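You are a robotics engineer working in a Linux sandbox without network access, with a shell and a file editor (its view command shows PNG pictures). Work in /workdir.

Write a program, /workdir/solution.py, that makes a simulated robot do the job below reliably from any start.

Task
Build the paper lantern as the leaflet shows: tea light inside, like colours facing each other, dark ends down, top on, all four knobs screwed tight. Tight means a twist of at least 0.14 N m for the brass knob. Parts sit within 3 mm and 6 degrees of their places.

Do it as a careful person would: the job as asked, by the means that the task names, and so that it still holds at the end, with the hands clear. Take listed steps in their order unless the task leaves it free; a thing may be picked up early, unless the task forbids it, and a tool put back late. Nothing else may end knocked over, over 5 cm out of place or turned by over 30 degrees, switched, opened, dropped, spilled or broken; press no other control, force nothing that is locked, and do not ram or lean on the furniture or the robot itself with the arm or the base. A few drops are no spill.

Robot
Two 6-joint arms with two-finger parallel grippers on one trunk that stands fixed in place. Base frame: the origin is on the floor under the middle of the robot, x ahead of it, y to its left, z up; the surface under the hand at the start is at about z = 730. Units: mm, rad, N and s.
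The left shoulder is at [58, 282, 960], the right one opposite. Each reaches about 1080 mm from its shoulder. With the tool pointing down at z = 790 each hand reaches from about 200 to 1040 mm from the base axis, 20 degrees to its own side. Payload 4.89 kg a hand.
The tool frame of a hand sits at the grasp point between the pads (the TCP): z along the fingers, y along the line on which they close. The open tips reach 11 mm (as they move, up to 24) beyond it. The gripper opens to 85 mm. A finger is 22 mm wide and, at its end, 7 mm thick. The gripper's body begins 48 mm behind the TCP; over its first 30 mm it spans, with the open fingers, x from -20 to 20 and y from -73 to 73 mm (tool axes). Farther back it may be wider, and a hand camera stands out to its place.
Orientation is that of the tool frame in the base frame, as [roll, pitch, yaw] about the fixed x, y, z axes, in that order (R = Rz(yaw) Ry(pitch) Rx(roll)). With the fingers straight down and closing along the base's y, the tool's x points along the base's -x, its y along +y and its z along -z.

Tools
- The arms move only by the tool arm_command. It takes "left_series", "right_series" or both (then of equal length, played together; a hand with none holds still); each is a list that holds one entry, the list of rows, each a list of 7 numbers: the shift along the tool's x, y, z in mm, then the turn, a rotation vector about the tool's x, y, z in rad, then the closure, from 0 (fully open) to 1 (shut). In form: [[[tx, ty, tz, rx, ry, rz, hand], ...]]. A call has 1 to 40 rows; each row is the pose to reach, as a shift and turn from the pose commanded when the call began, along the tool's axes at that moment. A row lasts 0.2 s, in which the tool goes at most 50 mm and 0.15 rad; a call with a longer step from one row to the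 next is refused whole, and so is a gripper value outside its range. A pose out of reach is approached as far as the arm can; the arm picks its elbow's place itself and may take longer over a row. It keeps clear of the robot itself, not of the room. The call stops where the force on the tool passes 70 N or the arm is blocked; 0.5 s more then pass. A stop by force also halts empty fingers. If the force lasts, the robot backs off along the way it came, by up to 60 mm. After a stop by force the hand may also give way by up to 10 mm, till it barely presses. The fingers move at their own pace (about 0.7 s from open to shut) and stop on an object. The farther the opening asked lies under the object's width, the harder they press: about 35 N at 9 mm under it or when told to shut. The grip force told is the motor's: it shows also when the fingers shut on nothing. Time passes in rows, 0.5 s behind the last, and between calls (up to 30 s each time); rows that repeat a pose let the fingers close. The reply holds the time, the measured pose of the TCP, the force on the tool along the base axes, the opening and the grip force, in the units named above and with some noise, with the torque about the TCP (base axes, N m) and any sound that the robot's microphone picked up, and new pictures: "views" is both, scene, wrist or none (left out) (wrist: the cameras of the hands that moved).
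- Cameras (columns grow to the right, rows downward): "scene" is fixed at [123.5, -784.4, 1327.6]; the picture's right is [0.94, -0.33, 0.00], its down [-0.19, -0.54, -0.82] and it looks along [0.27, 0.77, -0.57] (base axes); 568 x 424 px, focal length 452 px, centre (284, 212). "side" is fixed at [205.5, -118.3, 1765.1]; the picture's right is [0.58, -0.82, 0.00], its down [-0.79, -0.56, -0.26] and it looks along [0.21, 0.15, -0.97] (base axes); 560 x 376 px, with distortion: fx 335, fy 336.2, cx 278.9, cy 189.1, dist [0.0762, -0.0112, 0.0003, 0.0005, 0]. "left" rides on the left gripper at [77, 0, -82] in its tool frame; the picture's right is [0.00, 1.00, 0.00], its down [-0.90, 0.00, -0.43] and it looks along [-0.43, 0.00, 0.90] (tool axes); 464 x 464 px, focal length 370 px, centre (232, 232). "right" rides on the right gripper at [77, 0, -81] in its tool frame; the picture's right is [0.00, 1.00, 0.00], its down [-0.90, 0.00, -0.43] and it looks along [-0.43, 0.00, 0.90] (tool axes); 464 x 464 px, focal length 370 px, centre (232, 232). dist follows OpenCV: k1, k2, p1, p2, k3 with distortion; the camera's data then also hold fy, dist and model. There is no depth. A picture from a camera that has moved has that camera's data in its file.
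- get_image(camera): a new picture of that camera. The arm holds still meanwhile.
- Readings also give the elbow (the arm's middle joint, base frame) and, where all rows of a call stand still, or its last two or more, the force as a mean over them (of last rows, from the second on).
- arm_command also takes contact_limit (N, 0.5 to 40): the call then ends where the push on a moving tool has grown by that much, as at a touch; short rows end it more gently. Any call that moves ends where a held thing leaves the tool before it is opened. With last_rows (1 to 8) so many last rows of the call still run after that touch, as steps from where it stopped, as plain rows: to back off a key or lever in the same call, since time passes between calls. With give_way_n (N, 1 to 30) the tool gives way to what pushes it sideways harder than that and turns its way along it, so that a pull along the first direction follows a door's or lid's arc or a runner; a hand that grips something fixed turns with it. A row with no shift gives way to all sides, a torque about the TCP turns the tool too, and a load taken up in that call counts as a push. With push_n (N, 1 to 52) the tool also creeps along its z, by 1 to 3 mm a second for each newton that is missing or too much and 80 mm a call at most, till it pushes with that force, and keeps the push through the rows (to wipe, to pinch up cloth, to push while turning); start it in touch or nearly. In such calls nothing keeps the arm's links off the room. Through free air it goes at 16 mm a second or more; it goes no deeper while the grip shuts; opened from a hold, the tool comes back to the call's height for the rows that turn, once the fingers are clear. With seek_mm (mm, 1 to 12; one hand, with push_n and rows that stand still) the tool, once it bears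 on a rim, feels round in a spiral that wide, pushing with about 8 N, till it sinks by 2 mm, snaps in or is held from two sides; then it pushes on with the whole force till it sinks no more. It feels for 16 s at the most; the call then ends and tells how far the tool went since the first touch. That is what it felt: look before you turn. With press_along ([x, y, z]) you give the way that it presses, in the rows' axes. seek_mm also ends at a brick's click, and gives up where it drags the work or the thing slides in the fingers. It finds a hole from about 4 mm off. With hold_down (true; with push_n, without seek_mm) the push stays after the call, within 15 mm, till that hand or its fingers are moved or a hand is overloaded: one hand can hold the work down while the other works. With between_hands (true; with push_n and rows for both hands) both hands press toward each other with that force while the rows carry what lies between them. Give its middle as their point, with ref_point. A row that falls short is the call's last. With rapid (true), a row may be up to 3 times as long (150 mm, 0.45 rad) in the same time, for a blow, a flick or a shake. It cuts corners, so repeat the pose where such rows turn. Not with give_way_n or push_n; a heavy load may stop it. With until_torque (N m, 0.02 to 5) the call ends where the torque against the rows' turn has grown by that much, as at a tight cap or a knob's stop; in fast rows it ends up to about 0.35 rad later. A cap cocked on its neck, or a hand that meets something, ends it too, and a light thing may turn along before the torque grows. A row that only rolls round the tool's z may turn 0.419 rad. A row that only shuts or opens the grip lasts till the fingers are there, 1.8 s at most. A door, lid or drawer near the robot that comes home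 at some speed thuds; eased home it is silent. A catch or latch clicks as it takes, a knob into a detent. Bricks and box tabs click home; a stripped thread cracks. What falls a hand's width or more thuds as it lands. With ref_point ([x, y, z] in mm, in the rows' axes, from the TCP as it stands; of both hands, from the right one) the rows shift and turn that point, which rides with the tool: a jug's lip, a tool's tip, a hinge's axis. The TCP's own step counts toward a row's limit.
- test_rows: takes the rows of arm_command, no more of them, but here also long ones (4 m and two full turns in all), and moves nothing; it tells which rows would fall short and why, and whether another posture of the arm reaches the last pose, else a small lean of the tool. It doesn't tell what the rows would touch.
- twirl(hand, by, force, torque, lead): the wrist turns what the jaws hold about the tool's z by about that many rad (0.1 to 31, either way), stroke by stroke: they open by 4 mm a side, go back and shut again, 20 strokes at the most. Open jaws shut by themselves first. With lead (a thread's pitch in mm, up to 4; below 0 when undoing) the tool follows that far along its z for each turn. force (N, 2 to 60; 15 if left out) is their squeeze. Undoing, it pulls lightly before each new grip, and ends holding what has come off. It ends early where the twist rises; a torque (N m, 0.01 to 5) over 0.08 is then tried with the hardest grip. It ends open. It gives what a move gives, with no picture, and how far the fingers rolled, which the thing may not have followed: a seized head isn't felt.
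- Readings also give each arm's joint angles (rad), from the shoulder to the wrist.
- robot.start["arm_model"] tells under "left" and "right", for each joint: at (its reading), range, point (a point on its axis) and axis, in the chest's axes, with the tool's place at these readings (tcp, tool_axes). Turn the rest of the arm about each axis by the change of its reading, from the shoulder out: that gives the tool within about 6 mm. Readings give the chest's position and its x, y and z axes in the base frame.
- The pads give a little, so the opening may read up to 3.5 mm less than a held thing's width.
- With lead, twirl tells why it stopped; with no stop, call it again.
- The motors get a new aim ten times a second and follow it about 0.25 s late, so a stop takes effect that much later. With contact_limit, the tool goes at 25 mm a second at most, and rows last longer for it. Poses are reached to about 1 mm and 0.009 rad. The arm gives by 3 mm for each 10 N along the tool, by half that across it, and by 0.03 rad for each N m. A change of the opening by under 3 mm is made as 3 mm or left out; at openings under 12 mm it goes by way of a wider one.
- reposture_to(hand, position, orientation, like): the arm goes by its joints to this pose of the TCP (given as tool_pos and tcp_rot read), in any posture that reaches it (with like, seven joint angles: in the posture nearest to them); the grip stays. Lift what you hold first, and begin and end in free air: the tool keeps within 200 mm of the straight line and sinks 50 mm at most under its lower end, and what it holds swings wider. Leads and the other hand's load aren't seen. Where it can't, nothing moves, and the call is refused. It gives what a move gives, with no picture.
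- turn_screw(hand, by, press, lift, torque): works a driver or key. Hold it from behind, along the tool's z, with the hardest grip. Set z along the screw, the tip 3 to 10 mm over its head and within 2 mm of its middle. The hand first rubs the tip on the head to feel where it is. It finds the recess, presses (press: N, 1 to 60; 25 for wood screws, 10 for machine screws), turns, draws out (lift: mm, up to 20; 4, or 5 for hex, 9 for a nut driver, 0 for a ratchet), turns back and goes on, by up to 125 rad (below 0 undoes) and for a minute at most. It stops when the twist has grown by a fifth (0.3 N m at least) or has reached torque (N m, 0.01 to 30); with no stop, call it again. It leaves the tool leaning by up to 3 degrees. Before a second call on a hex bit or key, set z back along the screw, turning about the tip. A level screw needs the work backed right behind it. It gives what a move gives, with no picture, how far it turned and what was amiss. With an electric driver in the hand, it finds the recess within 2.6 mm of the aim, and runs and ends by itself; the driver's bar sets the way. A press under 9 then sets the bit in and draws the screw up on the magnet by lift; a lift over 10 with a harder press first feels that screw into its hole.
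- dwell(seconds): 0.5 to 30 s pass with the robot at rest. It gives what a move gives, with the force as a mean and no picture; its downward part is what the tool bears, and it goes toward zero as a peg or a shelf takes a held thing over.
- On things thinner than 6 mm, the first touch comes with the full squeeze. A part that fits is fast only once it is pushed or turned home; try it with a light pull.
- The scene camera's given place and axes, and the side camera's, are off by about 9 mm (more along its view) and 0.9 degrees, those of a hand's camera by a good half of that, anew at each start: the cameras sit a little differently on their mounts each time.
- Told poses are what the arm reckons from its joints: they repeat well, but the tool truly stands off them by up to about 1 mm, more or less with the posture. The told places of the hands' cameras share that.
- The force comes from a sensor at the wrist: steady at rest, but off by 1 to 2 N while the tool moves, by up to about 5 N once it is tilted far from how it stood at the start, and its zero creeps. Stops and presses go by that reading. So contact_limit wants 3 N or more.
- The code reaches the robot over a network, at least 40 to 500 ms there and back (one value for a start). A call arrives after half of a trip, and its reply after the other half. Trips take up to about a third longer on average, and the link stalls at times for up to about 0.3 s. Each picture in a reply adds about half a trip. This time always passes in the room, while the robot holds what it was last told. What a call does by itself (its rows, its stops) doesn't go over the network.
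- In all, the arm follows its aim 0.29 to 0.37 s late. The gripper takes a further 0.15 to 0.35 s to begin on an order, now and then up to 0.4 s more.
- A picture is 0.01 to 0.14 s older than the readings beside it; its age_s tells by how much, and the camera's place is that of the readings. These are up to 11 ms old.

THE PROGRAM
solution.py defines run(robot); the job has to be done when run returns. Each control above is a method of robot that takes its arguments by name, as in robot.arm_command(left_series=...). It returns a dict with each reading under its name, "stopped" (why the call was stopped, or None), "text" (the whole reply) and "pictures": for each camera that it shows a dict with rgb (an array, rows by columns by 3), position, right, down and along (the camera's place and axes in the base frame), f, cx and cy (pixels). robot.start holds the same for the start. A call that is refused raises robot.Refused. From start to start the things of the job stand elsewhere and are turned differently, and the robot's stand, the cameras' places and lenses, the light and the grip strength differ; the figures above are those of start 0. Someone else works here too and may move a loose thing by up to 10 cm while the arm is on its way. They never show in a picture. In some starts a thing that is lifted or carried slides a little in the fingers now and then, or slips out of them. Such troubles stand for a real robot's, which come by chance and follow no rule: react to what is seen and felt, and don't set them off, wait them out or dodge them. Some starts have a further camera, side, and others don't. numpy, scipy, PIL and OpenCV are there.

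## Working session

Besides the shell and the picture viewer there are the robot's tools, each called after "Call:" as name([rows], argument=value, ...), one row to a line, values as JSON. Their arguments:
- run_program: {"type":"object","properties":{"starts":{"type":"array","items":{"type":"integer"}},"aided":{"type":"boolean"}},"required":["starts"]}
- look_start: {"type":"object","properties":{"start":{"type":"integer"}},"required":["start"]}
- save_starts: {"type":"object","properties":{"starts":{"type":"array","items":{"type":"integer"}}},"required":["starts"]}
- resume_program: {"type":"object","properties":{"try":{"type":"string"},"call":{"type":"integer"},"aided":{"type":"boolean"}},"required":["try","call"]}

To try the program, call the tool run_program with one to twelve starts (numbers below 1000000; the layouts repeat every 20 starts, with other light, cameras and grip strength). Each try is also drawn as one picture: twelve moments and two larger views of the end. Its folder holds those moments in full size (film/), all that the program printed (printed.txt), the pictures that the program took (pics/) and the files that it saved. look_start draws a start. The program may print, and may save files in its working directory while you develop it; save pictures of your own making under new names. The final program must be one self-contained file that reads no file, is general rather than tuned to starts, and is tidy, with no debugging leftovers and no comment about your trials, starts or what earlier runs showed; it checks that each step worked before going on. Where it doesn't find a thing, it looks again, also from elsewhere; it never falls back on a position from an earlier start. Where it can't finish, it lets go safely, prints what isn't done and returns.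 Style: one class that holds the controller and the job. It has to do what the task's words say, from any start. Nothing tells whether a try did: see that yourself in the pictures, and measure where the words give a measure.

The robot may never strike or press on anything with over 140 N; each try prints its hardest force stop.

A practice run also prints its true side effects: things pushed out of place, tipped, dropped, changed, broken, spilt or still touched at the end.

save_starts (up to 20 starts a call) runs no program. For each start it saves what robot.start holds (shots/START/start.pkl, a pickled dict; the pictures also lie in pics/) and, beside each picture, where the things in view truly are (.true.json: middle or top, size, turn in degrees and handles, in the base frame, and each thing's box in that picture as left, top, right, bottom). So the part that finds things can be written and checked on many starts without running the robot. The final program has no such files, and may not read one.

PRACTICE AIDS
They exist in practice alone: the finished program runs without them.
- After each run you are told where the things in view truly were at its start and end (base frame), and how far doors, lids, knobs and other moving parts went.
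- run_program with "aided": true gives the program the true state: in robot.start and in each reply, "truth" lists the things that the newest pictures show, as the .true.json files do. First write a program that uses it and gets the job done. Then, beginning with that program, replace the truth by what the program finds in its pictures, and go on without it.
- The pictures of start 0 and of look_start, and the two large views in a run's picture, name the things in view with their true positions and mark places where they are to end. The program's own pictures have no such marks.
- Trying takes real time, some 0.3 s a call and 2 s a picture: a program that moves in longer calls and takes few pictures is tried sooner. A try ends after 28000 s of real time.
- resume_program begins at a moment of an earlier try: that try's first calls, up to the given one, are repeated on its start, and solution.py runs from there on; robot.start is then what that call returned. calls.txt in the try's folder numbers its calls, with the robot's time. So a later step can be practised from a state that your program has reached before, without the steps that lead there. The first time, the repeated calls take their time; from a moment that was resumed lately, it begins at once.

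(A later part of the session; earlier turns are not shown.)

```bash
cd /workdir && cat src/d_vision.py src/f_ctl.py devtail.py
```

```text
# -------------------------------------------------------------------------------------- vision

# Brightness and two colour differences; colour counts more, since shadows hardly change it.
OPPONENT = np.array([[0.3, 0.5, 0.2], [1.2, -1.2, 0.0], [0.45, 0.45, -0.9]], np.float32)


def make_shot(picture, tool, opening, mount_fix):
    """A hand camera's picture with its pose and the blocks of the fingers in front of it."""
    told = np.eye(4)
    axes = np.column_stack([picture["right"], picture["down"], picture["along"]])
    told[:3, :3] = Rotation.from_matrix(axes).as_matrix()
    told[:3, 3] = picture["position"]
    rgb = np.asarray(picture["rgb"], np.float32)
    return Record(rgb=rgb, image=cv2.GaussianBlur(rgb @ OPPONENT.T, (0, 0), 0.6), told=told,
                  camera=told @ mount_fix, f=picture["f"], tool=tool,
                  centre=np.array([picture["cx"], picture["cy"]]) - 0.5,
                  screens=[(tool, finger_blocks(opening))])


def project(shot, points):
    local = apply(inverse(shot.camera), points)
    return shot.centre + shot.f * local[..., :2] / np.maximum(local[..., 2:], 1.0)


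def on_plane(shot, pixels, z):
    """Where the rays through these pixels meet the level plane at height z."""
    flat = (np.asarray(pixels, float) - shot.centre) / shot.f
    rays = np.concatenate([flat, np.ones_like(flat[..., :1])], -1) @ shot.camera[:3, :3].T
    eye = shot.camera[:3, 3]
    return eye + rays * (z - eye[2]) / np.minimum(rays[..., 2:], -1e-3)


def sample(image, pixels):
    grid = np.asarray(pixels, np.float32)
    flat = grid.reshape(-1, grid.shape[-2], 2)
    values = cv2.remap(image, flat, None, cv2.INTER_LINEAR, borderMode=cv2.BORDER_REPLICATE)
    return values.reshape(grid.shape[:-1] + image.shape[2:])


def visible(shot, points, screens=(), border=4):
    """Which points lie in the picture with no block between them and the camera."""
    pixels = project(shot, points)
    size = np.array(shot.rgb.shape[1::-1])
    seen = np.all((pixels > border) & (pixels < size - 1 - border), axis=1)
    seen &= apply(inverse(shot.camera), points)[:, 2] > 20
    for frame, blocks in [*shot.screens, *screens]:
        into = inverse(frame)
        eye = apply(into, shot.camera[:3, 3])
        rays = apply(into, points) - eye
        reach = 1 - 0.3 / length(rays)
        rays[np.abs(rays) < 1e-9] = 1e-9
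        for corners in blocks:
            a, b = (corners[0] + 0.1 - eye) / rays, (corners[1] - 0.1 - eye) / rays
            enter, leave = np.minimum(a, b).max(1), np.maximum(a, b).min(1)
            seen &= ~((enter < leave) & (enter < reach) & (leave > 0))
    return seen


def outline(shot, frame, hull, step=4.0):
    """Points, about step pixels apart, on the outline of a convex shape, in the shape's frame."""
    pixels = project(shot, apply(frame, hull)).astype(np.float32)
    order = cv2.convexHull(pixels, returnPoints=False).ravel()
    order = np.append(order, order[0])
    run = np.concatenate([[0], np.cumsum(length(np.diff(pixels[order], axis=0)))])
    places = np.linspace(0, run[-1], int(np.clip(run[-1] / step, 16, 120)), endpoint=False)
    side = np.clip(np.searchsorted(run, places, "right") - 1, 0, len(order) - 2)
    part = (places - run[side]) / np.maximum(run[side + 1] - run[side], 1e-6)
    a, b = hull[order[side]], hull[order[side + 1]]
    return np.hstack([a + part[:, None] * (b - a), unit(b - a)])


def edges_in_view(shot, part, frame, screens=()):
    edges = np.vstack([part.edges, *(outline(shot, frame, hull) for hull in part.hulls)])
    return edges[visible(shot, apply(frame, edges[:, :3]), [(frame, part.blocks), *screens])]


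def match_edges(shot, part, frame, reach, screens=()):
    """For each model edge point in view, the picture edge that lies within reach pixels of it."""
    edges = edges_in_view(shot, part, frame, screens)
    points = apply(frame, edges[:, :3])
    pixels = project(shot, points)
    along = unit(project(shot, points + 0.2 * edges[:, 3:] @ frame[:3, :3].T) - pixels)
    across = along[:, ::-1] * (1, -1)
    if not len(edges):
        return Record(points=points, pixels=pixels, across=across, weight=np.zeros(0), offset=np.zeros(0))
    steps = np.arange(-np.ceil(reach) - 1.5, np.ceil(reach) + 1.6, 0.5)
    line = pixels[:, None] + steps[None, :, None] * across[:, None]
    profile = sum(sample(shot.image, line + k * along[:, None]) for k in (-1.2, 0, 1.2)) / 3
    slope = length(profile[:, 2:] - profile[:, :-2]) / (profile[:, :, 0].mean(1, keepdims=True) + 25)
    left, middle, right = slope[:, :-2], slope[:, 1:-1], slope[:, 2:]
    places = steps[2:-2] + 0.25 * (right - left) / np.maximum(2 * middle - left - right, 1e-6)
    strength = np.where((middle >= left) & (middle > right), middle, 0)
    best = np.argmax(np.sqrt(strength) * np.exp(-np.minimum(places / reach, 9) ** 2), axis=1)
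    rows = np.arange(len(edges))
    weight = np.clip((strength[rows, best] - 0.02) / 0.04, 0, 1)
    offset = np.where(weight > 0, places[rows, best], 0)
    return Record(points=edges[:, :3], pixels=pixels + offset[:, None] * across, across=across,
                  weight=weight, offset=offset)


def misfit(shot, frame, match):
    return np.sum((project(shot, apply(frame, match.points)) - match.pixels) * match.across, axis=1)


def adjust(scene, spread, reach=6.0):
    """Fits parameters to the pictures' edges, by reweighted least squares from coarse to fine.

    scene(values) lists (shot, part, frame, screens); spread is each value's expected size.
    Gives the values, the share of the model's edges that were met, their number and the covariance.
    """
    spread = np.asarray(spread, float)
    values = np.zeros(len(spread))
    normal = np.eye(len(spread))
    reaches = [r for r in (12.0, 8.0, 5.5, 3.5) if r <= reach * 1.1] + [2.5, 1.8, 1.5]
    for now in reaches:
        matches = [match_edges(*view[:3], now, view[3]) for view in scene(values * spread)]
        weight = np.concatenate([match.weight for match in matches])

        def errors(at):
            return np.concatenate([misfit(view[0], view[2], match)
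                                   for view, match in zip(scene(at * spread), matches)])

        error = errors(values)
        slopes = np.column_stack([(errors(values + 1e-3 * way) - error) / 1e-3 for way in np.eye(len(spread))])
        step = np.zeros(len(spread))
        for width in (now, now / 2, now / 3, now / 4):
            trust = weight / (1 + ((error + slopes @ step) / width) ** 2) ** 2
            normal = slopes.T @ (slopes * trust[:, None]) + np.eye(len(spread))
            step = -np.linalg.solve(normal, slopes.T @ (trust * error) + values)
        values += step
    met = np.sum(weight * (np.abs(errors(values)) < 0.9))
    return Record(values=values * spread, support=met / max(len(weight), 1), count=met,
                  sigma=np.sqrt(np.diag(np.linalg.inv(normal))) * spread)


def fit(shots, part, frame, spread, reach=6.0, screens=()):
    """Refines a part's pose. spread says how far it may be off along and about its own axes."""
    spread = np.asarray(spread, float)
    free = np.flatnonzero(spread)

    def moved(values):
        change = np.zeros(6)
        change[free] = values
        return frame @ pose(change[:3], change[3:])

    result = adjust(lambda values: [(shot, part, moved(values), screens) for shot in shots], spread[free], reach)
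    result.frame = moved(result.values)
    return result


def level_grid(middle, half, cell, z):
    """Points of a square level grid, as rows (y) by columns (x) by 3."""
    steps = np.arange(-round(half / cell), round(half / cell) + 1) * cell
    x, y = np.meshgrid(middle[0] + steps, middle[1] + steps)
    return np.stack([x, y, np.full_like(x, z)], -1)


def edge_field(shot, grid):
    """Edge strength (0 to 1) and doubled direction, as complex numbers, of the picture laid on a grid."""
    pixels = project(shot, grid)
    image = cv2.GaussianBlur(sample(shot.image, pixels), (0, 0), 0.6)
    scale = 8 * (cv2.blur(image[..., 0], (7, 7)) + 25)[..., None]
    slope = cv2.Sobel(image, cv2.CV_32F, 1, 0) / scale + 1j * cv2.Sobel(image, cv2.CV_32F, 0, 1) / scale
    field = (slope ** 2).sum(-1)
    field /= np.abs(field) + 0.035 ** 2
    field *= np.all((pixels > 2) & (pixels < np.array(shot.rgb.shape[1::-1]) - 3), axis=-1)
    return field.astype(np.complex64)


def search(shot, part, z, middle, radius, yaw=0.0, swing=np.pi, count=4):
    """The likeliest level poses of a part at height z, within radius of middle and swing of yaw."""
    size = length(part.marks[:, :2]).max()
    cell = max(length(shot.camera[:3, 3] - (*middle[:2], z + part.marks[:, 2].max())) / shot.f, size / 70, 0.5)
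    levels = np.unique(part.marks[:, 2])
    grid = level_grid(middle, radius + size + 3 * cell, cell, z)
    shape = (fft.next_fast_len(len(grid)),) * 2
    spectra = [fft.fft2(edge_field(shot, grid + (0, 0, level)), shape) for level in levels]
    swing = min(swing, part.period / 2)
    turns = max(1, int(np.ceil(swing * size / cell)))
    best, best_yaw = np.full(grid.shape[:2], -1.0), np.zeros(grid.shape[:2])
    for angle in yaw + (2 * np.arange(turns) + 1 - turns) * swing / turns:
        turn = spin(z=angle)
        cells = np.round(apply(turn, part.marks[:, :3])[:, :2] / cell).astype(int)
        ways = apply(turn, part.marks[:, 3:])
        normals = -(ways[:, 0] + 1j * ways[:, 1]) ** 2
        total = 0
        for level, spectrum in zip(levels, spectra):
            on = part.marks[:, 2] == level
            stamp = np.zeros(shape, np.complex64)
            np.add.at(stamp, (cells[on, 1], cells[on, 0]), normals[on])
            total = total + spectrum * fft.fft2(stamp).conj()
        score = fft.ifft2(total).real[:len(grid), :len(grid)] / len(cells)
        best_yaw[score > best] = angle
        best = np.maximum(best, score)
    best[length(grid[..., :2] - middle[:2]) > radius] = -1
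    found = []
    while len(found) < count and best.max() > 0.12:
        at = np.unravel_index(best.argmax(), best.shape)
        found.append(Record(frame=upright(*grid[at], best_yaw[at]), score=best[at]))
        best[length(grid - grid[at]) < max(3 * cell, size / 12)] = -1
    return found


def find(shot, part, z, middle, radius, yaw=0.0, swing=np.pi, screens=(), slack=0.0, count=4):
    """Searches for a part that stands level at height z and fits it; the best candidates first.
    slack lets height and tilt give way, for a camera that isn't calibrated yet."""
    spread = [3, 3, 0.3 + 5 * slack, 0.015 * slack, 0.015 * slack, 0.05 * (part.period > 0.1)]
    fits = [fit([shot], part, hit.frame, spread, 3.5, screens)
            for hit in search(shot, part, z, middle, radius, yaw, swing, count)]
    return sorted(fits, key=lambda result: -result.count)


def recast(shot, mount_fix):
    return Record(**{**vars(shot), "camera": shot.told @ mount_fix})


def solve_mount(shots, frames):
    """The camera's true place on its mount, from the base's apparent poses in several shots.
    Gives the correction to the told camera pose, the base's pose and each shot's support."""
    relative = [inverse(shot.camera) @ frame for shot, frame in zip(shots, frames)]
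    start = upright(*np.median([frame[:3, 3] for frame in frames], axis=0), yaw_of(frames[0]))

    def unpack(values):
        return pose(values[:3], values[3:6]), start @ upright(*values[6:])

    def errors(values):
        fix, base = unpack(values)
        gaps = [inverse(base) @ shot.told @ fix @ seen for shot, seen in zip(shots, relative)]
        return np.concatenate([*(np.append(gap[:3, 3], 150 * turn_of(gap)) for gap in gaps),
                               values[:3] / 20, values[3:6] * 20])

    rough = least_squares(errors, np.zeros(10), loss="soft_l1", f_scale=0.5).x

    def scene(values):
        fix, base = unpack(rough + values)
        return [(recast(shot, fix), BASE, base, ()) for shot in shots]

    fix, base = unpack(rough + adjust(scene, [3, 3, 3, 0.01, 0.01, 0.01, 3, 3, 3, 0.01], 3.5).values)
    return fix, base, [support(recast(shot, fix), BASE, base) for shot in shots]


def support(shot, part, frame, screens=()):
    """The share of a part's edges in view that the picture shows where they should be."""
    match = match_edges(shot, part, frame, 1.5, screens)
    return np.sum(match.weight * (np.abs(match.offset) < 1.0)) / max(len(match.weight), 1)


class LanternBuilder:
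    """The controller of both arms, and the job."""

    def __init__(self, robot):
        self.robot = robot
        self.reply = robot.start
        self.aim = {hand: self.tool(hand) for hand in HANDS}
        self.closure = dict.fromkeys(HANDS, 0.0)
        self.mount_fix = {hand: np.eye(4) for hand in HANDS}
        self.table = 730.0

    # ---------------------------------------------------------------------------------- moving

    def tool(self, hand):
        frame = shift(*self.reply[hand + "_tool_pos"])
        frame[:3, :3] = Rotation.from_euler("xyz", self.reply[hand + "_tcp_rot"]).as_matrix()
        return frame

    def opening(self, hand):
        return self.reply[hand + "_grip_width"]

    def rows(self, hand, goals, step):
        """Rows that lead in straight lines from the commanded pose through the goals."""
        start = last = self.aim[hand]
        frames = []
        for goal in goals:
            change = inverse(last) @ goal
            count = int(np.ceil(max(length(change[:3, 3]) / step, length(turn_of(change)) / 0.14, 1)))
            frames += [last @ pose(change[:3, 3] * k / count, turn_of(change) * k / count)
                       for k in range(1, count + 1)]
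            last = goal
        return frames

    def as_series(self, hand, frames):
        changes = [inverse(self.aim[hand]) @ frame for frame in frames]
        return {hand + "_series": [[[*map(float, change[:3, 3]), *map(float, turn_of(change)), self.closure[hand]]
                                    for change in changes]]}

    def drive(self, hand, *goals, step=45.0, rest=0, **options):
        """Moves the tool through the goals. Tells whether it got to the last one."""
        frames = self.rows(hand, goals, step)
        frames += frames[-1:] * rest
        for first in range(0, len(frames), 40):
            chunk = frames[first:first + 40]
            self.reply = self.robot.arm_command(**self.as_series(hand, chunk), **options)
            miss = inverse(chunk[-1]) @ self.tool(hand)
            if self.reply["stopped"] or "out of reach" in self.reply["text"]:
                self.aim[hand] = self.tool(hand)
                return False
            # The commanded pose isn't told; in free air the measured one scatters around it.
            share = 0.0 if "contact_limit" in options else 0.25
            self.aim[hand] = chunk[-1] @ pose(share * miss[:3, 3], share * turn_of(miss))
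        return True

    def grip(self, hand, opening):
        self.closure[hand] = float(np.clip(1 - opening / FULL_OPENING, 0, 1))
        self.drive(hand, self.aim[hand], rest=2)

    def shoot(self, hand):
        picture = self.robot.get_image(camera=hand)["pictures"][hand]
        return make_shot(picture, self.tool(hand), self.opening(hand), self.mount_fix[hand])

import pickle as _pk
class Dev(LanternBuilder):
    n_shot = 0
    tag = ''
    def shoot(self, hand):
        r = self.robot.get_image(camera=hand); picture = r["pictures"][hand]
        _pk.dump(dict(pic=picture, tool=self.tool(hand), opening=self.opening(hand), fix=self.mount_fix[hand], hand=hand, tag=self.tag, truth=r.get('truth')), open(f's{self.n_shot:03d}.pkl','wb'))
        self.n_shot += 1
        return make_shot(picture, self.tool(hand), self.opening(hand), self.mount_fix[hand])
```

```bash
cd /workdir && cat ex5.py dev.py; cat runs/007_start1/printed.txt | head -150
```

```text
np.set_printoptions(precision=2, suppress=True, linewidth=200)
class X(Dev):
    def travel(s, hand, goal, height=960):
        a = s.aim[hand]; z = max(height, a[2,3], goal[2,3])
        return s.drive(hand, shift(z=z-a[2,3]) @ a, shift(z=z-goal[2,3]) @ goal, goal, rest=2)
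    def st(s, hand, tag):
        r = s.reply
        print('   ', tag, 't', r['t'], s.tool(hand)[:3,3], 'F', r.get(hand+'_mean force', r[hand+'_contact_force']), r[hand+'_torque'], 'w', r[hand+'_grip_width'], r[hand+'_grasp_force'], (r['stopped'] or '')[:90], [l for l in r['text'].split('\n') if not l.startswith(('left','right','chest','t:','stopped'))])
    def calib(s, hand):
        s.travel(hand, viewpoint((500,0,730), 470, 0, CAMERA_LEAN)); sv = s.shoot(hand)
        B = find(sv, BASE, 730, sv.camera[:3,3], 300, slack=1)[0].frame
        s.top = find(sv, TOP, 730, sv.camera[:3,3], 300, slack=1)[0].frame
        sh=[]; fr=[]
        for yaw, lean, off in ((0,0.445,(0,0,0)),(1.5,0,(0,0,0)),(0,0,(0,70,0)),(0,-0.3,(0,0,0)),(0,0,(0,-70,0)),(-1.5,0,(0,0,0))):
            s.drive(hand, viewpoint(B[:3,3]+(0,0,50)+off, 290, yaw, lean), rest=2); sh.append(s.shoot(hand))
            fr.append(find(sh[-1], BASE, 730, B[:3,3], 25, yaw_of(B), 0.08, slack=1, count=2)[0].frame)
        s.mount_fix[hand], s.base, sup = solve_mount(sh, fr); s.table = s.base[2,3]
        print(hand, 'base', s.base[:3,3], np.degrees(yaw_of(s.base)), np.array(sup))
    def settle(s, hand, goal, point=(0,0,0)):
        for k in range(4):
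            err = apply(goal, point) - apply(s.tool(hand), point)
            if length(err[:2]) < 0.35: break
            s.drive(hand, shift(*err) @ shift(z=1.5) @ s.aim[hand], shift(*err) @ s.aim[hand], rest=1, contact_limit=3)
    def take(s, hand, part, guess, z, grip_z, w, height=960, tagn=''):
        yaw = yaw_of(guess); s.closure[hand] = 1-(w+18)/85
        f = guess
        for h in (max(930-z, grip_z+45), grip_z+45):
            s.travel(hand, hand_down(f[0,3], f[1,3], z+h, yaw), 0 if f is not guess else height); s.tag='look '+tagn; sh = s.shoot(hand)
            scr = [(shift(*f[:2,3], z), [block(70,70,0,28)])] if part is PANEL else ()
            r = find(sh, part, z, f[:3,3], 12, yaw, 0.12, scr)[0]; f = r.frame
            if part.period > .1: yaw = yaw_of(f)
            print('  look', tagn, f[:3,3], np.degrees(yaw), r.support)
        g = hand_down(f[0,3], f[1,3], z+grip_z, yaw)
        s.drive(hand, shift(z=30) @ g); s.drive(hand, g, step=5, contact_limit=5); s.st(hand,'down')
        s.grip(hand, 0); s.st(hand,'grip'); held = inverse(s.tool(hand)) @ upright(*f[:3,3], yaw)
        s.drive(hand, shift(z=40) @ s.aim[hand], step=5, contact_limit=8); s.st(hand,'lift')
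        return held
    def inhand(s, hand, sh, part, held, tagn):
        sp = {'post':[2,.4,2,.004,.02,.005],'panel':[2,.4,.5,.005,.02,.005],'top':[2,.5,2,.01,.02,.005]}.get(tagn,[2,.3,.5,0,0,0])
        r = fit([sh], part, sh.tool @ held, sp, 5.5)
        print('  held', tagn, r.values[:3], r.values[3:]*1000, r.support, r.sigma[:3])
        return inverse(sh.tool) @ r.frame
    def rebase(s, hand, sh, scr):
        r = fit([sh], BASE, s.base, [2,2,0,0,0,.02], 3.5, scr); s.base = r.frame
        print('  base', r.values[:2], r.values[2]*1000, r.support, r.count)
    def insert(s, hand, seat, entry, point):
        s.drive(hand, shift(z=entry+3) @ seat, step=15, rest=1)
        for off in [(0,0)]+[(r*np.cos(a), r*np.sin(a)) for r in (.8,1.5) for a in np.arange(6)*np.pi/3]:
            g = shift(*off) @ seat
            s.settle(hand, shift(z=entry+3) @ g, point)
            ok = s.drive(hand, shift(z=-min(8,entry+1)) @ s.aim[hand], step=1, contact_limit=3); s.st(hand, f'entry {off} {s.tool(hand)[2,3]-seat[2,3]:.1f}')
            if ok: break
            s.drive(hand, shift(z=seat[2,3]+entry+3-s.aim[hand][2,3]) @ s.aim[hand])
        for k in range(4):
            d = s.aim[hand][2,3]-seat[2,3]
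            if d > 8:
                ok = s.drive(hand, shift(z=7-d) @ s.aim[hand], step=4, contact_limit=5); s.st(hand, f'slide {s.tool(hand)[2,3]-seat[2,3]:.1f}')
        d = s.aim[hand][2,3]-seat[2,3]
        ok = s.drive(hand, shift(z=-5-d) @ s.aim[hand], step=1, contact_limit=4); s.st(hand, f'seat {s.tool(hand)[2,3]-seat[2,3]:.1f}')
    def release(s, hand, w):
        s.grip(hand, w+10); s.st(hand,'open'); s.drive(hand, shift(z=30) @ s.aim[hand], step=10)

def run(robot):
    c = X(robot)
    T = robot.start['truth']
    G = lambda n, per=np.pi/2: [upright(*t['centre'][:2], t['foot_top_z'][0], wrap(np.radians(t['yaw']), per)) for t in T if n in t['name']]
    park = {'left': hand_down(480, 450, 1080), 'right': hand_down(480, -450, 1080)}
    c.drive('left', park['left']); h='right'
    c.calib(h); scr=[]
    held = c.take(h, LIGHT, G('tea')[0], c.table+7.4, 25, 38, tagn='light')
    c.travel(h, c.base @ shift(z=190) @ inverse(held)); c.tag='held light'; sh=c.shoot(h); held=c.inhand(h,sh,LIGHT,held,'light'); c.rebase(h,sh,[(sh.tool@held,[block(20,20,0,20)])])
    c.insert(h, c.base @ shift(z=RECESS_FLOOR) @ inverse(held), 3, held[:3,3]); c.release(h,38)
    for g, at in zip(G('post')[:4], [CORNERS[i] for i in (0,3,1,2)]):
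        held = c.take(h, POST, g, c.table+7.4, 110, 18, tagn='post')
        c.travel(h, c.base @ shift(*at, ROD_HEIGHT+35) @ inverse(held), 1020); c.tag='held post'; sh=c.shoot(h); held=c.inhand(h,sh,POST,held,'post'); c.rebase(h,sh,scr+[(sh.tool@held,[block(9.5,9.5,0,110)])])
        c.insert(h, c.base @ shift(*at, SOCKET_FLOOR) @ inverse(held), ROD_HEIGHT-SOCKET_FLOOR, held[:3,3]); c.release(h,18)
        scr.append((c.base @ shift(*at, SOCKET_FLOOR), [block(10,10,0,110)]))
    c.travel(h, park[h]); rb=c.base; rt=c.table; rfix=1
    h='left'
    BASE.blocks += [block(10,10,17,127,at) for at in CORNERS]
    c.calib(h); scr=[]
    for k, g in enumerate(G('paper', np.pi)):
        held = c.take(h, PANEL, g, c.table+6.4, 104, 2, tagn='panel')
        place = lambda: c.base @ spin(z=(-np.pi/2,0)[k%2]) @ shift(y=(50,-50)[k//2])
        c.travel(h, place() @ shift(z=ROD_HEIGHT+12) @ inverse(held), 1000); c.tag='held panel'; sh=c.shoot(h); held=c.inhand(h,sh,PANEL,held,'panel'); c.rebase(h,sh,scr+[(sh.tool@held,[block(45,2,0,104)])])
        for x in (50,-50):
            r = fit([sh], POST, place() @ shift(x,0,SOCKET_FLOOR), [.7,.7,2,.005,.005,.05], 3.5, scr+[(sh.tool@held,[block(45,2,0,104)])]); print('  post', x, r.values[:3], r.values[3:]*1000, r.support, r.count)
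        c.insert(h, place() @ shift(z=BASE_HEIGHT) @ inverse(held), WALL_HEIGHT-BASE_HEIGHT, held[:3,3]); c.release(h,4)
        scr.append((place(), [block(45,2,0,125)]))
    c.travel(h, viewpoint(c.base[:3,3]+(0,0,80), 260, yaw_of(c.base))); c.tag='walls'; sh=c.shoot(h); c.rebase(h,sh,scr)
    held = c.take(h, TOP, upright(*c.top[:3,3], wrap(yaw_of(c.top)+np.pi/2,np.pi)-np.pi/2), c.table+.5, 50, 14, tagn='top')
    place = c.base @ spin(z=-np.pi/2)
    c.travel(h, place @ shift(z=ROD_HEIGHT+12) @ inverse(held), 1000); c.tag='held top'; sh=c.shoot(h); held=c.inhand(h,sh,TOP,held,'top')
    c.insert(h, place @ shift(z=WALL_HEIGHT) @ inverse(held), ROD_HEIGHT-WALL_HEIGHT, held[:3,3]); c.release(h,20)
    c.travel(h, park[h]); h='right'; c.table=rt; top=shift(z=rt-place[2,3]) @ place @ shift(z=WALL_HEIGHT)
    for k, (g, at) in enumerate(zip(G('knob'), CORNERS)):
        g = shift(*g[:3,3])
        held = c.take(h, KNOB, g, c.table-730.6+g[2,3], 27, 21, tagn='knob')
        c.travel(h, shift(*apply(top,(*at,50))) @ inverse(held), 980); c.tag='held knob'; sh=c.shoot(h); held=c.inhand(h,sh,KNOB,held,'knob')
        r = fit([sh], TOP, top, [3,3,2,0,0,.03], 5.5, [(sh.tool@held,[block(11,11,0,22)])]); top=r.frame; print('  top', r.values, r.support, top[:3,3])
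        g = shift(*apply(top,(*at,0))[:2], c.table+ROD_HEIGHT) @ inverse(held)
        c.drive(h, shift(z=3)@g, step=15); c.settle(h, shift(z=3)@g, held[:3,3])
        c.drive(h, shift(z=-12)@c.aim[h], step=1, contact_limit=4); c.st(h, f'touch {c.tool(h)[2,3]-g[2,3]:.1f}'); c.shoot(h)
        for i in range(5):
            c.reply = robot.twirl(hand=h, by=31, lead=0.8, torque=0.2); c.aim[h]=c.tool(h); c.st(h, f'twirl {c.tool(h)[2,3]-g[2,3]:.1f}'); c.shoot(h)
            if k==0: print({a:b for a,b in c.reply.items() if not a.startswith(('left_','right_','chest','text','truth'))})
            if c.reply['stopped'] or 'twist' in c.reply['text']: break
        c.release(h,21)
    c.travel(h, park[h])
import pickle, glob, cv2, numpy as np, sys, time
from scipy.spatial.transform import Rotation
def load_src(*names):
    g={}
    exec('\n'.join(open(f).read() for f in sorted(glob.glob('/workdir/src/[a-e]_*.py'))), g)
    return g
G=load_src(); globals().update({k:v for k,v in G.items() if not k.startswith('__')})
np.set_printoptions(precision=3, suppress=True, linewidth=170)
def tool_of(r,h):
    T=np.eye(4); T[:3,:3]=Rotation.from_euler('xyz',r[h+'_tcp_rot']).as_matrix(); T[:3,3]=r[h+'_tool_pos']; return T
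def old_shot(path,h='right',fix=np.eye(4)):
    r,pic=pickle.load(open(path,'rb'))
    return make_shot(pic,tool_of(r,h),r[h+'_grip_width'],fix)
def draw(shot, items, sc=2, crop=None):
    im=cv2.resize(np.clip(shot.rgb,0,255).astype(np.uint8)[:,:,::-1],None,fx=sc,fy=sc,interpolation=cv2.INTER_CUBIC)
    allp=[]
    for it in items:
        part,frame=it[:2]; screens=it[2] if len(it)>2 else ()
        m=match_edges(shot,part,frame,1.5,screens)
        if not len(m.weight): continue
        px=project(shot,apply(frame,m.points)); allp.append(px)
        for p,w,o in zip(px,m.weight,m.offset):
            cv2.circle(im,tuple(int(v) for v in ((p+0.5)*sc-0.5)*16),12,(0,255,0) if w>0.3 and abs(o)<0.9 else (0,0,255),-1,cv2.LINE_AA,4)
    if crop and allp:
        c=(np.vstack(allp).min(0)+np.vstack(allp).max(0))/2*sc
        im=cv2.getRectSubPix(im,(crop,crop),tuple(map(float,np.round(c)+0.5)))
    return im
def sheet(ims,cols,path='/workdir/v/a.png'):
    H=max(i.shape[0] for i in ims);W=max(i.shape[1] for i in ims)
    ims=[cv2.copyMakeBorder(i,0,H-i.shape[0],0,W-i.shape[1],0) for i in ims]
    while len(ims)%cols: ims.append(ims[0]*0)
    cv2.imwrite(path,np.vstack([np.hstack(ims[i:i+cols]) for i in range(0,len(ims),cols)]))
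def ortho(shot,frame,half,res):
    g=np.arange(-half,half,res)+res/2
    P=np.stack([*np.meshgrid(g,-g),np.zeros((len(g),len(g)))],-1)
    return cv2.remap(shot.rgb,project(shot,apply(frame,P)).astype(np.float32),None,cv2.INTER_CUBIC).clip(0,255).astype(np.uint8)[:,:,::-1].copy()
def load_run(d):
    out=[]
    for f in sorted(glob.glob(d+'/s[0-9]*.pkl')):
        k=pickle.load(open(f,'rb')); s=make_shot(k['pic'],k['tool'],k['opening'],k['fix']); s.meta=k; s.name=f; out.append(s)
    return out
def load_shot(f):
    k=pickle.load(open(f,'rb')); s=make_shot(k['pic'],k['tool'],k['opening'],k['fix']); s.meta=k; s.name=f; return s
right base [435.38  -3.36 730.4 ] -1.6050109904289698 [0.99 0.96 0.98 0.97 0.98 0.97]
  look light [ 431.3  -233.75  737.76] 1.0000000000000013 1.0
  look light [ 432.16 -233.79  737.72] 1.0000000000000013 0.7916667
    down t 38.6 [ 432.2 -233.8  762.7] F [0.3, -0.5, 0.2] [0.08, 0.06, 0.01] w 56.4 0.1  []
    grip t 40.7 [ 432.2 -233.9  762.8] F [0.44, -0.42, 0.18] [0.07, 0.04, 0.0] w 37.6 44.6  []
    lift t 43.2 [ 431.8 -234.   802.9] F [0.3, 0.0, -0.6] [0.02, 0.05, -0.01] w 37.6 44.0  []
  held light [-0.16 -0.13  0.03] [] 0.5135135 [0.32 0.17 0.41]
  base [-0.24 -0.03] 0.6294131796411732 0.9690766 383.75433
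    entry (0, 0) 3.5 t 58.4 [435.7  -3.6 776. ] F [0.8, 0.6, 2.0] [-0.03, 0.05, 0.0] w 37.6 43.4  []
    seat 2.5 t 59.6 [435.5  -3.7 775. ] F [0.7, -0.1, 0.4] [0.05, 0.05, 0.02] w 37.6 43.4 stopped in row 3 (right hand): the force on the tool changed by as much as was asked; the  []
    open t 61.5 [435.6  -3.7 775. ] F [0.13, 0.14, 0.2] [-0.02, 0.06, 0.01] w 47.9 0.0  []
  look post [ 495.07 -157.37  737.81] 1.4449875356891857 0.9683544
  look post [ 495.27 -157.59  737.83] 1.337902937525479 0.9683544
    down t 72.4 [ 495.5 -157.2  846.8] F [0.3, -0.1, 0.5] [0.02, 0.08, 0.01] w 36.0 0.1  []
    grip t 74.5 [ 495.5 -157.2  846.9] F [0.44, -0.16, 0.24] [0.01, 0.11, 0.0] w 18.2 44.6  []
    lift t 77.1 [ 495.2 -157.4  887.5] F [0.6, 0.0, -0.3] [0.01, 0.1, 0.0] w 18.2 44.5  []
  held post [ 0.3   0.01 -0.65] [ 1.18  4.8  -0.14] 0.9078014 [0.3  0.13 0.6 ]
  base [-0.15 -0.37] -0.5465655717873783 0.91140175 300.76257
    entry (0, 0) 121.9 t 90.9 [486.1  44.9 979. ] F [1.1, -0.1, -0.3] [0.02, 0.15, 0.0] w 18.2 45.2  []
    slide 7.9 t 97.6 [486.1  45.  865. ] F [0.4, -0.2, 0.0] [0.1, -0.04, 0.0] w 18.2 45.3  []
    seat -1.0 t 100.8 [486.1  45.4 856.1] F [0.3, 0.2, 0.4] [-0.01, 0.06, -0.01] w 18.2 44.9 stopped in row 12 (right hand): the force on the tool changed by as much as was asked; the []
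    open t 102.7 [486.1  45.3 856.1] F [0.04, -0.07, 0.22] [0.01, 0.01, -0.01] w 28.1 0.1  []
  look post [ 495.97 -207.55  737.82] 1.2413420712001302 0.9493671
  look post [ 495.97 -207.77  737.83] 1.3795343557791233 0.9493671
    down t 113.4 [ 495.1 -207.8  847.9] F [0.4, 0.6, 0.0] [-0.08, 0.07, 0.0] w 36.0 0.1  []
    grip t 115.5 [ 495.1 -207.8  848.1] F [0.25, 0.33, 0.2] [-0.01, 0.02, 0.01] w 18.2 44.6  []
    lift t 118.1 [ 495.1 -208.2  888.4] F [0.0, -0.2, -0.3] [0.01, 0.0, 0.0] w 18.2 44.5  []
  held post [ 0.49 -0.26 -0.53] [3.05 5.43 0.22] 0.9361702 [0.34 0.13 0.65]
  base [-0.03  0.34] 0.9550486976286557 0.9141397 258.70154
    entry (0, 0) 122.8 t 127.1 [481.7 -54.3 981. ] F [0.1, 0.1, -0.4] [-0.01, 0.02, -0.01] w 18.2 44.6  []
    slide 7.4 t 133.8 [482.1 -54.2 865.6] F [2.5, 0.7, 0.5] [-0.06, 0.05, 0.02] w 18.2 44.5  []
    seat -1.3 t 137.1 [482.2 -54.1 856.9] F [0.4, 0.7, 0.3] [-0.1, 0.05, 0.0] w 18.2 44.5 stopped in row 13 (right hand): the force on the tool changed by as much as was asked; the []
    open t 139.0 [482.2 -54.2 856.9] F [0.24, 0.58, 0.21] [-0.09, 0.07, 0.0] w 28.1 0.0  []
  look post [ 496.68 -257.76  737.84] 1.3551387995301363 0.98101264
  look post [ 496.47 -257.54  737.83] 1.1569986696462937 0.9681529
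    down t 149.7 [ 496.8 -257.4  847.9] F [0.1, 0.2, 0.5] [-0.01, 0.03, 0.02] w 36.0 0.1  []
    grip t 151.8 [ 496.8 -257.4  848. ] F [0.37, 0.27, 0.36] [-0.04, 0.1, 0.02] w 18.2 45.1  []
    lift t 154.4 [ 496.3 -257.5  888. ] F [0.4, 0.4, -0.6] [-0.05, 0.05, -0.01] w 18.2 44.7  []
  held post [-0.03 -0.3   0.1 ] [3.37 1.82 0.26] 0.9007092 [0.29 0.13 0.63]
  base [0.1  0.03] -0.7387283543814636 0.9475231 259.62134
    entry (0, 0) 122.7 t 162.7 [387.   48.6 980.2] F [0.5, 0.2, -0.2] [-0.03, 0.08, 0.0] w 18.2 44.7  []
    slide 6.7 t 169.4 [386.8  48.7 864.2] F [-0.3, 0.7, -0.5] [-0.11, -0.03, 0.02] w 18.2 44.3  []
    seat -0.2 t 172.3 [386.6  48.2 857.3] F [0.0, -0.1, 0.3] [0.01, 0.06, 0.0] w 18.2 44.5 stopped in row 11 (right hand): the force on the tool changed by as much as was asked; the []
    open t 174.2 [386.6  48.3 857.3] F [0.1, 0.01, 0.0] [-0.01, 0.0, -0.01] w 28.1 0.1  []
  look post [ 497.26 -307.6   737.81] 0.9371029470800527 0.9746835
  look post [ 497.32 -307.63  737.84] 1.2954898854440067 0.96202534
    down t 185.6 [ 497.7 -307.4  847.6] F [0.3, 0.3, 0.5] [-0.04, 0.06, 0.01] w 36.0 0.1  []
    grip t 187.7 [ 497.7 -307.4  847.8] F [0.16, 0.12, 0.7] [-0.05, 0.03, 0.0] w 18.2 44.9  []
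    lift t 190.2 [ 497.5 -307.5  887.9] F [0.7, 0.1, -0.3] [0.0, 0.12, -0.01] w 18.2 44.6  []
  held post [ 0.04 -0.18 -0.38] [ 1.07  3.97 -0.17] 0.91612613 [0.31 0.14 0.63]
  base [ 0.21 -0.01] -1.9188706138816138 0.94427377 186.9662
    entry (0, 0) 122.8 t 199.7 [383.8 -51.5 980.5] F [-0.3, 0.1, 0.1] [-0.01, -0.02, -0.01] w 18.2 45.1  []
    slide 7.1 t 206.4 [383.7 -51.3 864.8] F [0.7, 0.0, -0.7] [0.01, 0.11, 0.0] w 18.2 44.4  []
    seat -0.8 t 209.5 [383.8 -51.2 856.9] F [0.4, -0.1, 0.1] [0.02, 0.05, 0.01] w 18.2 45.2 stopped in row 11 (right hand): the force on the tool changed by as much as was asked; the []
    open t 211.4 [383.8 -51.2 856.9] F [0.41, -0.29, 0.5] [0.02, 0.1, 0.01] w 28.1 0.1  []
left base [434.68  -0.93 725.23] -1.5737458851137434 [0.36 0.67 0.65 0.21 0.5  0.56]
  look panel [377.69 232.88 731.62] 89.05042556902843 0.96899223
  look panel [377.64 233.22 731.61] 88.93461830787243 0.94939893
    down t 255.5 [377.6 233.5 835.2] F [-0.2, -0.2, 0.7] [0.05, -0.01, 0.02] w 20.1 0.0  []
    grip t 257.6 [377.9 233.5 835.4] F [0.48, -0.19, 0.51] [0.06, -0.16, 0.07] w 2.0 38.6  []
    lift t 260.3 [377.5 233.5 876.1] F [-0.3, 0.0, -0.1] [0.0, -0.05, 0.0] w 2.0 38.3  []
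  held panel [ 0.1   0.08 -0.03] [-0.13  7.74  1.91] 0.83496624 [0.27 0.11 0.5 ]
  base [-1.95  0.98] -1.4146651112494002 0.71483624 79.346825
  post 50 [0. 0. 0.] [0. 0. 0.] 0.0 0.0
  post -50 [-0.52  0.45 -0.79] [  0.79  -0.56 -33.28] 0.3519647 34.844505
    entry (0, 0) 132.5 t 272.8 [437.8 114.9 981.5] F [-0.1, -0.2, 0.4] [0.04, -0.02, 0.02] w 2.0 38.6  []
    slide 7.3 t 280.1 [437.9 115.4 856.3] F [-0.2, -0.1, 0.3] [0.05, -0.02, 0.01] w 2.0 38.5  []
    seat -5.3 t 283.6 [437.8 115.3 843.7] F [0.0, -0.1, 0.4] [0.04, 0.0, 0.0] w 2.0 38.2  []
    open t 285.3 [437.7 115.3 843.7] F [-0.1, -0.17, 0.51] [0.06, -0.01, 0.0] w 13.9 0.1  []
  look panel [421.69 229.85 731.61] 88.80736696084605 0.91791046
  look panel [421.53 232.59 731.61] 88.64650509028692 0.94798297
    down t 296.7 [421.8 232.9 835.6] F [-0.4, -0.1, 0.9] [0.04, -0.05, 0.0] w 20.1 0.1  []
    grip t 298.8 [422.3 232.8 835.7] F [0.13, -0.01, 0.88] [0.03, -0.09, 0.03] w 2.0 38.7  []
    lift t 301.5 [421.8 232.9 875.9] F [0.0, 0.0, 0.0] [0.02, 0.01, 0.01] w 2.0 38.3  []
  held panel [-1.27  0.13 -0.06] [-3.05  6.55  2.41] 0.7578824 [0.3 0.2 0.5]
  base [ 0.38 -1.51] 2.154841540265405 0.47387782 80.08535
  post 50 [0.61 0.35 2.54] [-1.64  3.44  1.79] 0.73170733 30.0
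  post -50 [-0.63 -0.05 -0.73] [-0.74 -3.28 13.98] 0.33633617 58.52249
    entry (0, 0) 111.4 t 314.3 [433.8  47.1 960.8] F [0.2, -0.1, 1.6] [0.04, -0.01, 0.0] w 2.0 38.1 stopped in row 4 (left hand): the force on the tool changed by as much as was asked; the c []
    entry (np.float64(0.8), np.float64(0.0)) 110.6 t 322.9 [435.5  47.1 960. ] F [0.5, 0.0, 0.6] [0.04, -0.01, 0.01] w 2.0 38.2 stopped in row 3 (left hand): the force on the tool changed by as much as was asked; the c []
    entry (np.float64(0.40000000000000013), np.float64(0.6928203230275509)) 110.3 t 328.4 [435.9  47.9 959.7] F [0.6, -0.5, 1.4] [0.04, 0.0, 0.0] w 2.0 38.1 stopped in row 4 (left hand): the force on the tool changed by as much as was asked; the c []
    entry (np.float64(-0.39999999999999986), np.float64(0.692820323027551)) 111.0 t 337.8 [434.4  47.1 960.4] F [0.0, -0.1, 1.1] [0.06, -0.01, 0.0] w 2.0 37.8 stopped in row 4 (left hand): the force on the tool changed by as much as was asked; the c []
    entry (np.float64(-0.8), np.float64(9.797174393178826e-17)) 111.3 t 346.1 [433.6  46.  960.7] F [0.0, 0.5, 1.0] [-0.06, 0.02, -0.02] w 2.0 38.5 stopped in row 3 (left hand): the force on the tool changed by as much as was asked; the c []
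    entry (np.float64(-0.40000000000000036), np.float64(-0.6928203230275507)) 111.4 t 350.1 [433.6  45.5 960.8] F [0.0, 0.5, 0.9] [-0.04, -0.01, -0.01] w 2.0 38.0 stopped in row 4 (left hand): the force on the tool changed by as much as was asked; the c []
    entry (np.float64(0.40000000000000013), np.float64(-0.6928203230275509)) 110.6 t 359.2 [435.   45.4 960. ] F [0.2, 0.0, 0.5] [0.01, 0.0, 0.01] w 2.0 37.9 stopped in row 3 (left hand): the force on the tool changed by as much as was asked; the c []
    entry (np.float64(1.5), np.float64(0.0)) 110.3 t 363.1 [436.8  46.2 959.7] F [-0.3, -0.1, 1.2] [0.04, 0.01, 0.0] w 2.0 38.6 stopped in row 3 (left hand): the force on the tool changed by as much as was asked; the c []
    entry (np.float64(0.7500000000000002), np.float64(1.299038105676658)) 110.2 t 370.3 [436.2  48.  959.6] F [0.3, -0.4, 1.0] [0.04, -0.01, 0.0] w 2.0 38.2 stopped in row 4 (left hand): the force on the tool changed by as much as was asked; the c []
    entry (np.float64(-0.7499999999999997), np.float64(1.299038105676658)) 110.3 t 376.0 [435.4  47.6 959.7] F [0.1, -0.3, 0.7] [0.02, -0.08, 0.01] w 2.0 38.2 stopped in row 4 (left hand): the force on the tool changed by as much as was asked; the c []
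    entry (np.float64(-1.5), np.float64(1.8369701987210297e-16)) 110.4 t 381.8 [434.9  46.2 959.8] F [-0.1, 0.0, 1.3] [0.01, 0.03, -0.02] w 2.0 37.7 stopped in row 3 (left hand): the force on the tool changed by as much as was asked; the c []
    entry (np.float64(-0.7500000000000007), np.float64(-1.2990381056766576)) 110.0 t 390.3 [436.   44.9 959.4] F [0.8, 0.0, 0.9] [0.03, 0.0, -0.02] w 2.0 38.2 stopped in row 3 (left hand): the force on the tool changed by as much as was asked; the c []
    entry (np.float64(0.7500000000000002), np.float64(-1.299038105676658)) 109.6 t 398.9 [437.1  45.4 959. ] F [0.1, -0.4, 1.1] [0.06, -0.01, -0.03] w 2.0 38.3 stopped in row 3 (left hand): the force on the tool changed by as much as was asked; the c []
    slide 109.5 t 401.4 [437.3  45.3 958.9] F [0.6, -0.2, 1.4] [0.04, 0.01, -0.02] w 2.0 38.5 stopped in row 3 (left hand): the force on the tool changed by as much as was asked; the c []
    slide 109.5 t 402.6 [437.2  44.9 958.9] F [0.2, 0.2, 1.5] [0.02, -0.05, -0.02] w 2.0 38.2 stopped in row 2 (left hand): the force on the tool changed by as much as was asked; the c []
    slide 109.3 t 403.9 [437.   45.1 958.7] F [0.4, -0.4, 1.6] [0.09, 0.08, -0.01] w 2.0 38.5 stopped in row 3 (left hand): the force on the tool changed by as much as was asked; the c []
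    slide 109.2 t 405.2 [437.3  45.1 958.6] F [0.5, -0.4, 1.3] [0.06, -0.02, -0.02] w 2.0 38.2 stopped in row 2 (left hand): the force on the tool changed by as much as was asked; the c []
    seat 109.3 t 406.7 [437.1  45.4 958.7] F [0.0, -0.3, 1.0] [0.02, -0.02, 0.0] w 2.0 37.6 stopped in row 4 (left hand): the force on the tool changed by as much as was asked; the c []
    open t 408.6 [437.1  45.4 958.7] F [-0.28, -0.21, 0.57] [0.06, -0.03, 0.0] w 13.9 0.0  []
  look panel [465.9  229.93 731.64] 88.85554784729165 0.9477612
  look panel [465.89 232.88 731.61] 88.72660828616365 0.936889
    down t 421.3 [466.2 232.9 835.5] F [-0.2, -0.4, 0.5] [0.07, 0.01, 0.01] w 20.1 0.0  []
    grip t 423.4 [466.5 232.9 835.4] F [0.6, -0.23, 0.65] [0.06, -0.08, 0.07] w 2.0 38.8  []
    lift t 426.1 [465.8 232.8 875.6] F [-0.1, 0.0, 0.2] [0.02, 0.03, -0.02] w 2.0 37.9  []
  held panel [-0.23 -0.23 -0.03] [-0.01  8.22  1.95] 0.80768585 [0.27 0.2  0.5 ]
  base [-0.19  1.61] 0.47605755937812877 0.45335203 53.94889
  post 50 [-0.07 -0.09 -0.02] [ 0.06 -0.04  3.86] 0.055007152 1.4851931
  post -50 [-0.56 -0.35  0.29] [ 4.51 -6.45  0.14] 0.81935024 143.38629
    entry (0, 0) 136.2 t 438.2 [429.  129.7 985.2] F [-0.4, -0.1, 0.7] [0.01, -0.05, -0.01] w 2.0 38.1  []
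    slide 6.5 t 445.7 [429.6 129.4 855.5] F [0.1, 0.1, 1.2] [0.01, 0.04, -0.01] w 2.0 38.8  []
    seat 0.5 t 448.6 [429.6 129.3 849.5] F [0.0, -0.1, 0.9] [0.01, -0.02, 0.0] w 2.0 38.2 stopped in row 11 (left hand): the force on the tool changed by as much as was asked; the  []
    open t 450.4 [429.6 129.3 849.5] F [-0.01, 0.16, 0.95] [0.0, -0.03, 0.01] w 13.9 0.0  []
  look panel [510.63 227.55 731.64] 88.84414437423305 0.9477612
  look panel [510.26 227.11 731.59] 88.5795967304269 0.89798534
    down t 461.9 [510.  227.1 835.6] F [-0.3, -0.3, 0.7] [0.06, -0.04, -0.01] w 20.1 0.1  []
    grip t 464.0 [510.3 227.1 835.6] F [0.29, -0.23, 0.75] [0.06, -0.07, -0.03] w 2.0 37.9  []
    lift t 466.5 [510.2 227.3 875.9] F [-0.2, 0.4, 0.2] [-0.05, -0.03, -0.02] w 2.0 37.9  []
  held panel [0.68 0.27 0.02] [ -3.57   6.05 -10.44] 0.6607578 [0.28 0.14 0.5 ]
  base [-0.29 -0.25] 4.28405766676718 0.5293495 75.696976
  post 50 [ 0.51 -0.23  2.07] [ 0.3   2.93 20.96] 0.7906977 34.0
  post -50 [-0.51  0.35 -0.47] [-1.76 -2.73  4.26] 0.24128869 40.77779
    entry (0, 0) 106.0 t 480.8 [428.8 -50.3 955.2] F [0.6, 0.0, 0.9] [0.06, -0.03, -0.02] w 2.0 38.1 stopped in row 6 (left hand): the force on the tool changed by as much as was asked; the c []
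    entry (np.float64(0.8), np.float64(0.0)) 102.6 t 490.4 [431.8 -50.7 951.8] F [0.1, 0.0, 1.0] [0.02, 0.06, 0.0] w 2.0 38.6  []
    slide 101.4 t 491.8 [431.4 -51.  950.6] F [-0.7, 0.1, 0.2] [0.02, -0.03, 0.04] w 2.0 38.2 stopped in row 3 (left hand): the force on the tool changed by as much as was asked; the c []
    slide 100.3 t 493.1 [431.3 -51.  949.5] F [-0.4, 0.1, -0.4] [0.0, -0.04, 0.03] w 2.0 38.3 stopped in row 3 (left hand): the force on the tool changed by as much as was asked; the c []
    slide 99.2 t 494.5 [431.5 -50.8 948.4] F [0.2, -0.6, -0.5] [-0.03, 0.05, 0.03] w 2.0 37.9 stopped in row 3 (left hand): the force on the tool changed by as much as was asked; the c []
    slide 98.8 t 495.8 [431.5 -50.9 948. ] F [0.2, -0.5, 0.2] [0.01, 0.06, 0.04] w 2.0 38.3 stopped in row 3 (left hand): the force on the tool changed by as much as was asked; the c []
    seat 98.7 t 497.3 [431.6 -51.  947.9] F [0.5, -0.1, 1.3] [0.01, 0.11, 0.03] w 2.0 38.3 stopped in row 4 (left hand): the force on the tool changed by as much as was asked; the c []
    open t 499.2 [431.5 -51.  947.9] F [0.32, -0.02, 1.02] [-0.01, 0.05, -0.01] w 13.9 0.1  []
  base [ 1.01 -1.18] -15.147466565744764 0.5319329 50.533627
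  look top [601.98  61.41 725.65] -89.63172044921691 0.43082112
  look top [600.04  57.27 725.64] -89.4860513016967 0.41861597
    down t 513.8 [600.1  57.3 775.9] F [-0.2, 0.2, 0.9] [-0.01, -0.01, -0.01] w 32.0 0.1  []
    grip t 515.9 [600.   57.4 776.1] F [-0.11, 0.34, 1.21] [-0.03, 0.04, -0.01] w 13.5 44.6  []
    lift t 518.4 [599.5  57.5 816. ] F [0.0, -0.1, -0.9] [0.04, 0.01, -0.03] w 13.5 45.0  []
  held top [ 1.66  0.33 -5.19] [ 3.8  13.4   1.44] 0.7378783 [0.06 0.05 0.15]
    entry (0, 0) 16.2 t 528.8 [434.5   1.4 924. ] F [-0.1, 4.0, 2.1] [0.05, 0.03, -0.04] w 13.5 44.8 stopped in row 8 (left hand): the force on the tool changed by as much as was asked; the c []
    entry (np.float64(0.8), np.float64(0.0)) 16.1 t 535.3 [435.2   1.4 923.9] F [-0.3, 3.8, 2.3] [0.08, 0.02, -0.06] w 13.5 44.9 stopped in row 9 (left hand): the force on the tool changed by as much as was asked; the c []
    entry (np.float64(0.40000000000000013), np.float64(0.6928203230275509)) 15.5 t 542.0 [434.4   2.5 923.3] F [0.1, 3.5, 2.7] [0.11, 0.08, -0.05] w 13.5 44.8 stopped in row 8 (left hand): the force on the tool changed by as much as was asked; the c []
    entry (np.float64(-0.39999999999999986), np.float64(0.692820323027551)) 15.5 t 547.2 [433.4   1.6 923.3] F [-0.2, 4.0, 1.8] [0.04, -0.01, -0.06] w 13.5 45.3 stopped in row 9 (left hand): the force on the tool changed by as much as was asked; the c []
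    entry (np.float64(-0.8), np.float64(9.797174393178826e-17)) 15.5 t 553.8 [433.3   0.6 923.3] F [0.5, 3.7, 0.4] [0.17, 0.0, -0.03] w 13.5 44.4 stopped in row 8 (left hand): the force on the tool changed by as much as was asked; the c []
    entry (np.float64(-0.40000000000000036), np.float64(-0.6928203230275507)) 16.0 t 562.0 [433.7   0.4 923.8] F [1.0, 3.8, 1.6] [0.12, 0.05, -0.04] w 13.5 44.1 stopped in row 9 (left hand): the force on the tool changed by as much as was asked; the c []
    entry (np.float64(0.40000000000000013), np.float64(-0.6928203230275509)) 15.8 t 567.1 [434.6   0.6 923.6] F [0.2, 4.0, 2.1] [0.05, 0.06, -0.06] w 13.5 45.2 stopped in row 9 (left hand): the force on the tool changed by as much as was asked; the c []
    entry (np.float64(1.5), np.float64(0.0)) 20.4 t 573.9 [435.1   1.6 928.2] F [0.7, 3.8, 1.2] [0.12, 0.06, -0.03] w 13.5 44.5 stopped in row 3 (left hand): the force on the tool changed by as much as was asked; the c []
    entry (np.float64(0.7500000000000002), np.float64(1.299038105676658)) 17.6 t 581.5 [434.1   2.4 925.4] F [0.1, 0.1, -0.4] [0.08, 0.02, -0.02] w 13.5 45.4 stopped in row 6 (left hand): the force on the tool changed by as much as was asked; the c []
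    entry (np.float64(-0.7499999999999997), np.float64(1.299038105676658)) 17.8 t 587.3 [432.4   2.4 925.6] F [0.3, 0.9, -0.3] [0.08, 0.04, -0.06] w 13.5 44.5 stopped in row 5 (left hand): the force on the tool changed by as much as was asked; the c []
    entry (np.float64(-1.5), np.float64(1.8369701987210297e-16)) 19.0 t 596.5 [431.8   2.1 926.8] F [0.1, 0.5, 0.1] [0.1, 0.04, -0.07] w 13.5 45.2 stopped in row 6 (left hand): the force on the tool changed by as much as was asked; the c []
    entry (np.float64(-0.7500000000000007), np.float64(-1.2990381056766576)) 15.8 t 606.2 [433.5  -0.2 923.6] F [0.8, 3.5, 0.5] [0.25, 0.05, -0.03] w 13.5 44.5 stopped in row 9 (left hand): the force on the tool changed by as much as was asked; the c []
    entry (np.float64(0.7500000000000002), np.float64(-1.299038105676658)) 15.9 t 615.8 [434.9  -0.4 923.7] F [0.5, 3.7, 0.4] [0.2, -0.06, -0.04] w 13.5 44.8 stopped in row 8 (left hand): the force on the tool changed by as much as was asked; the c []
    slide 15.3 t 618.4 [435.1  -0.5 923.1] F [0.8, 3.9, 0.2] [0.19, 0.02, -0.03] w 13.5 44.5 stopped in row 4 (left hand): the force on the tool changed by as much as was asked; the c []
    slide 15.2 t 619.7 [435.1  -0.4 923. ] F [0.5, 4.3, 0.6] [0.13, 0.01, -0.02] w 13.5 44.8 stopped in row 3 (left hand): the force on the tool changed by as much as was asked; the c []
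    slide 15.0 t 621.0 [435.1  -0.3 922.8] F [0.4, 4.1, 0.5] [0.16, -0.01, -0.04] w 13.5 44.3 stopped in row 3 (left hand): the force on the tool changed by as much as was asked; the c []
```

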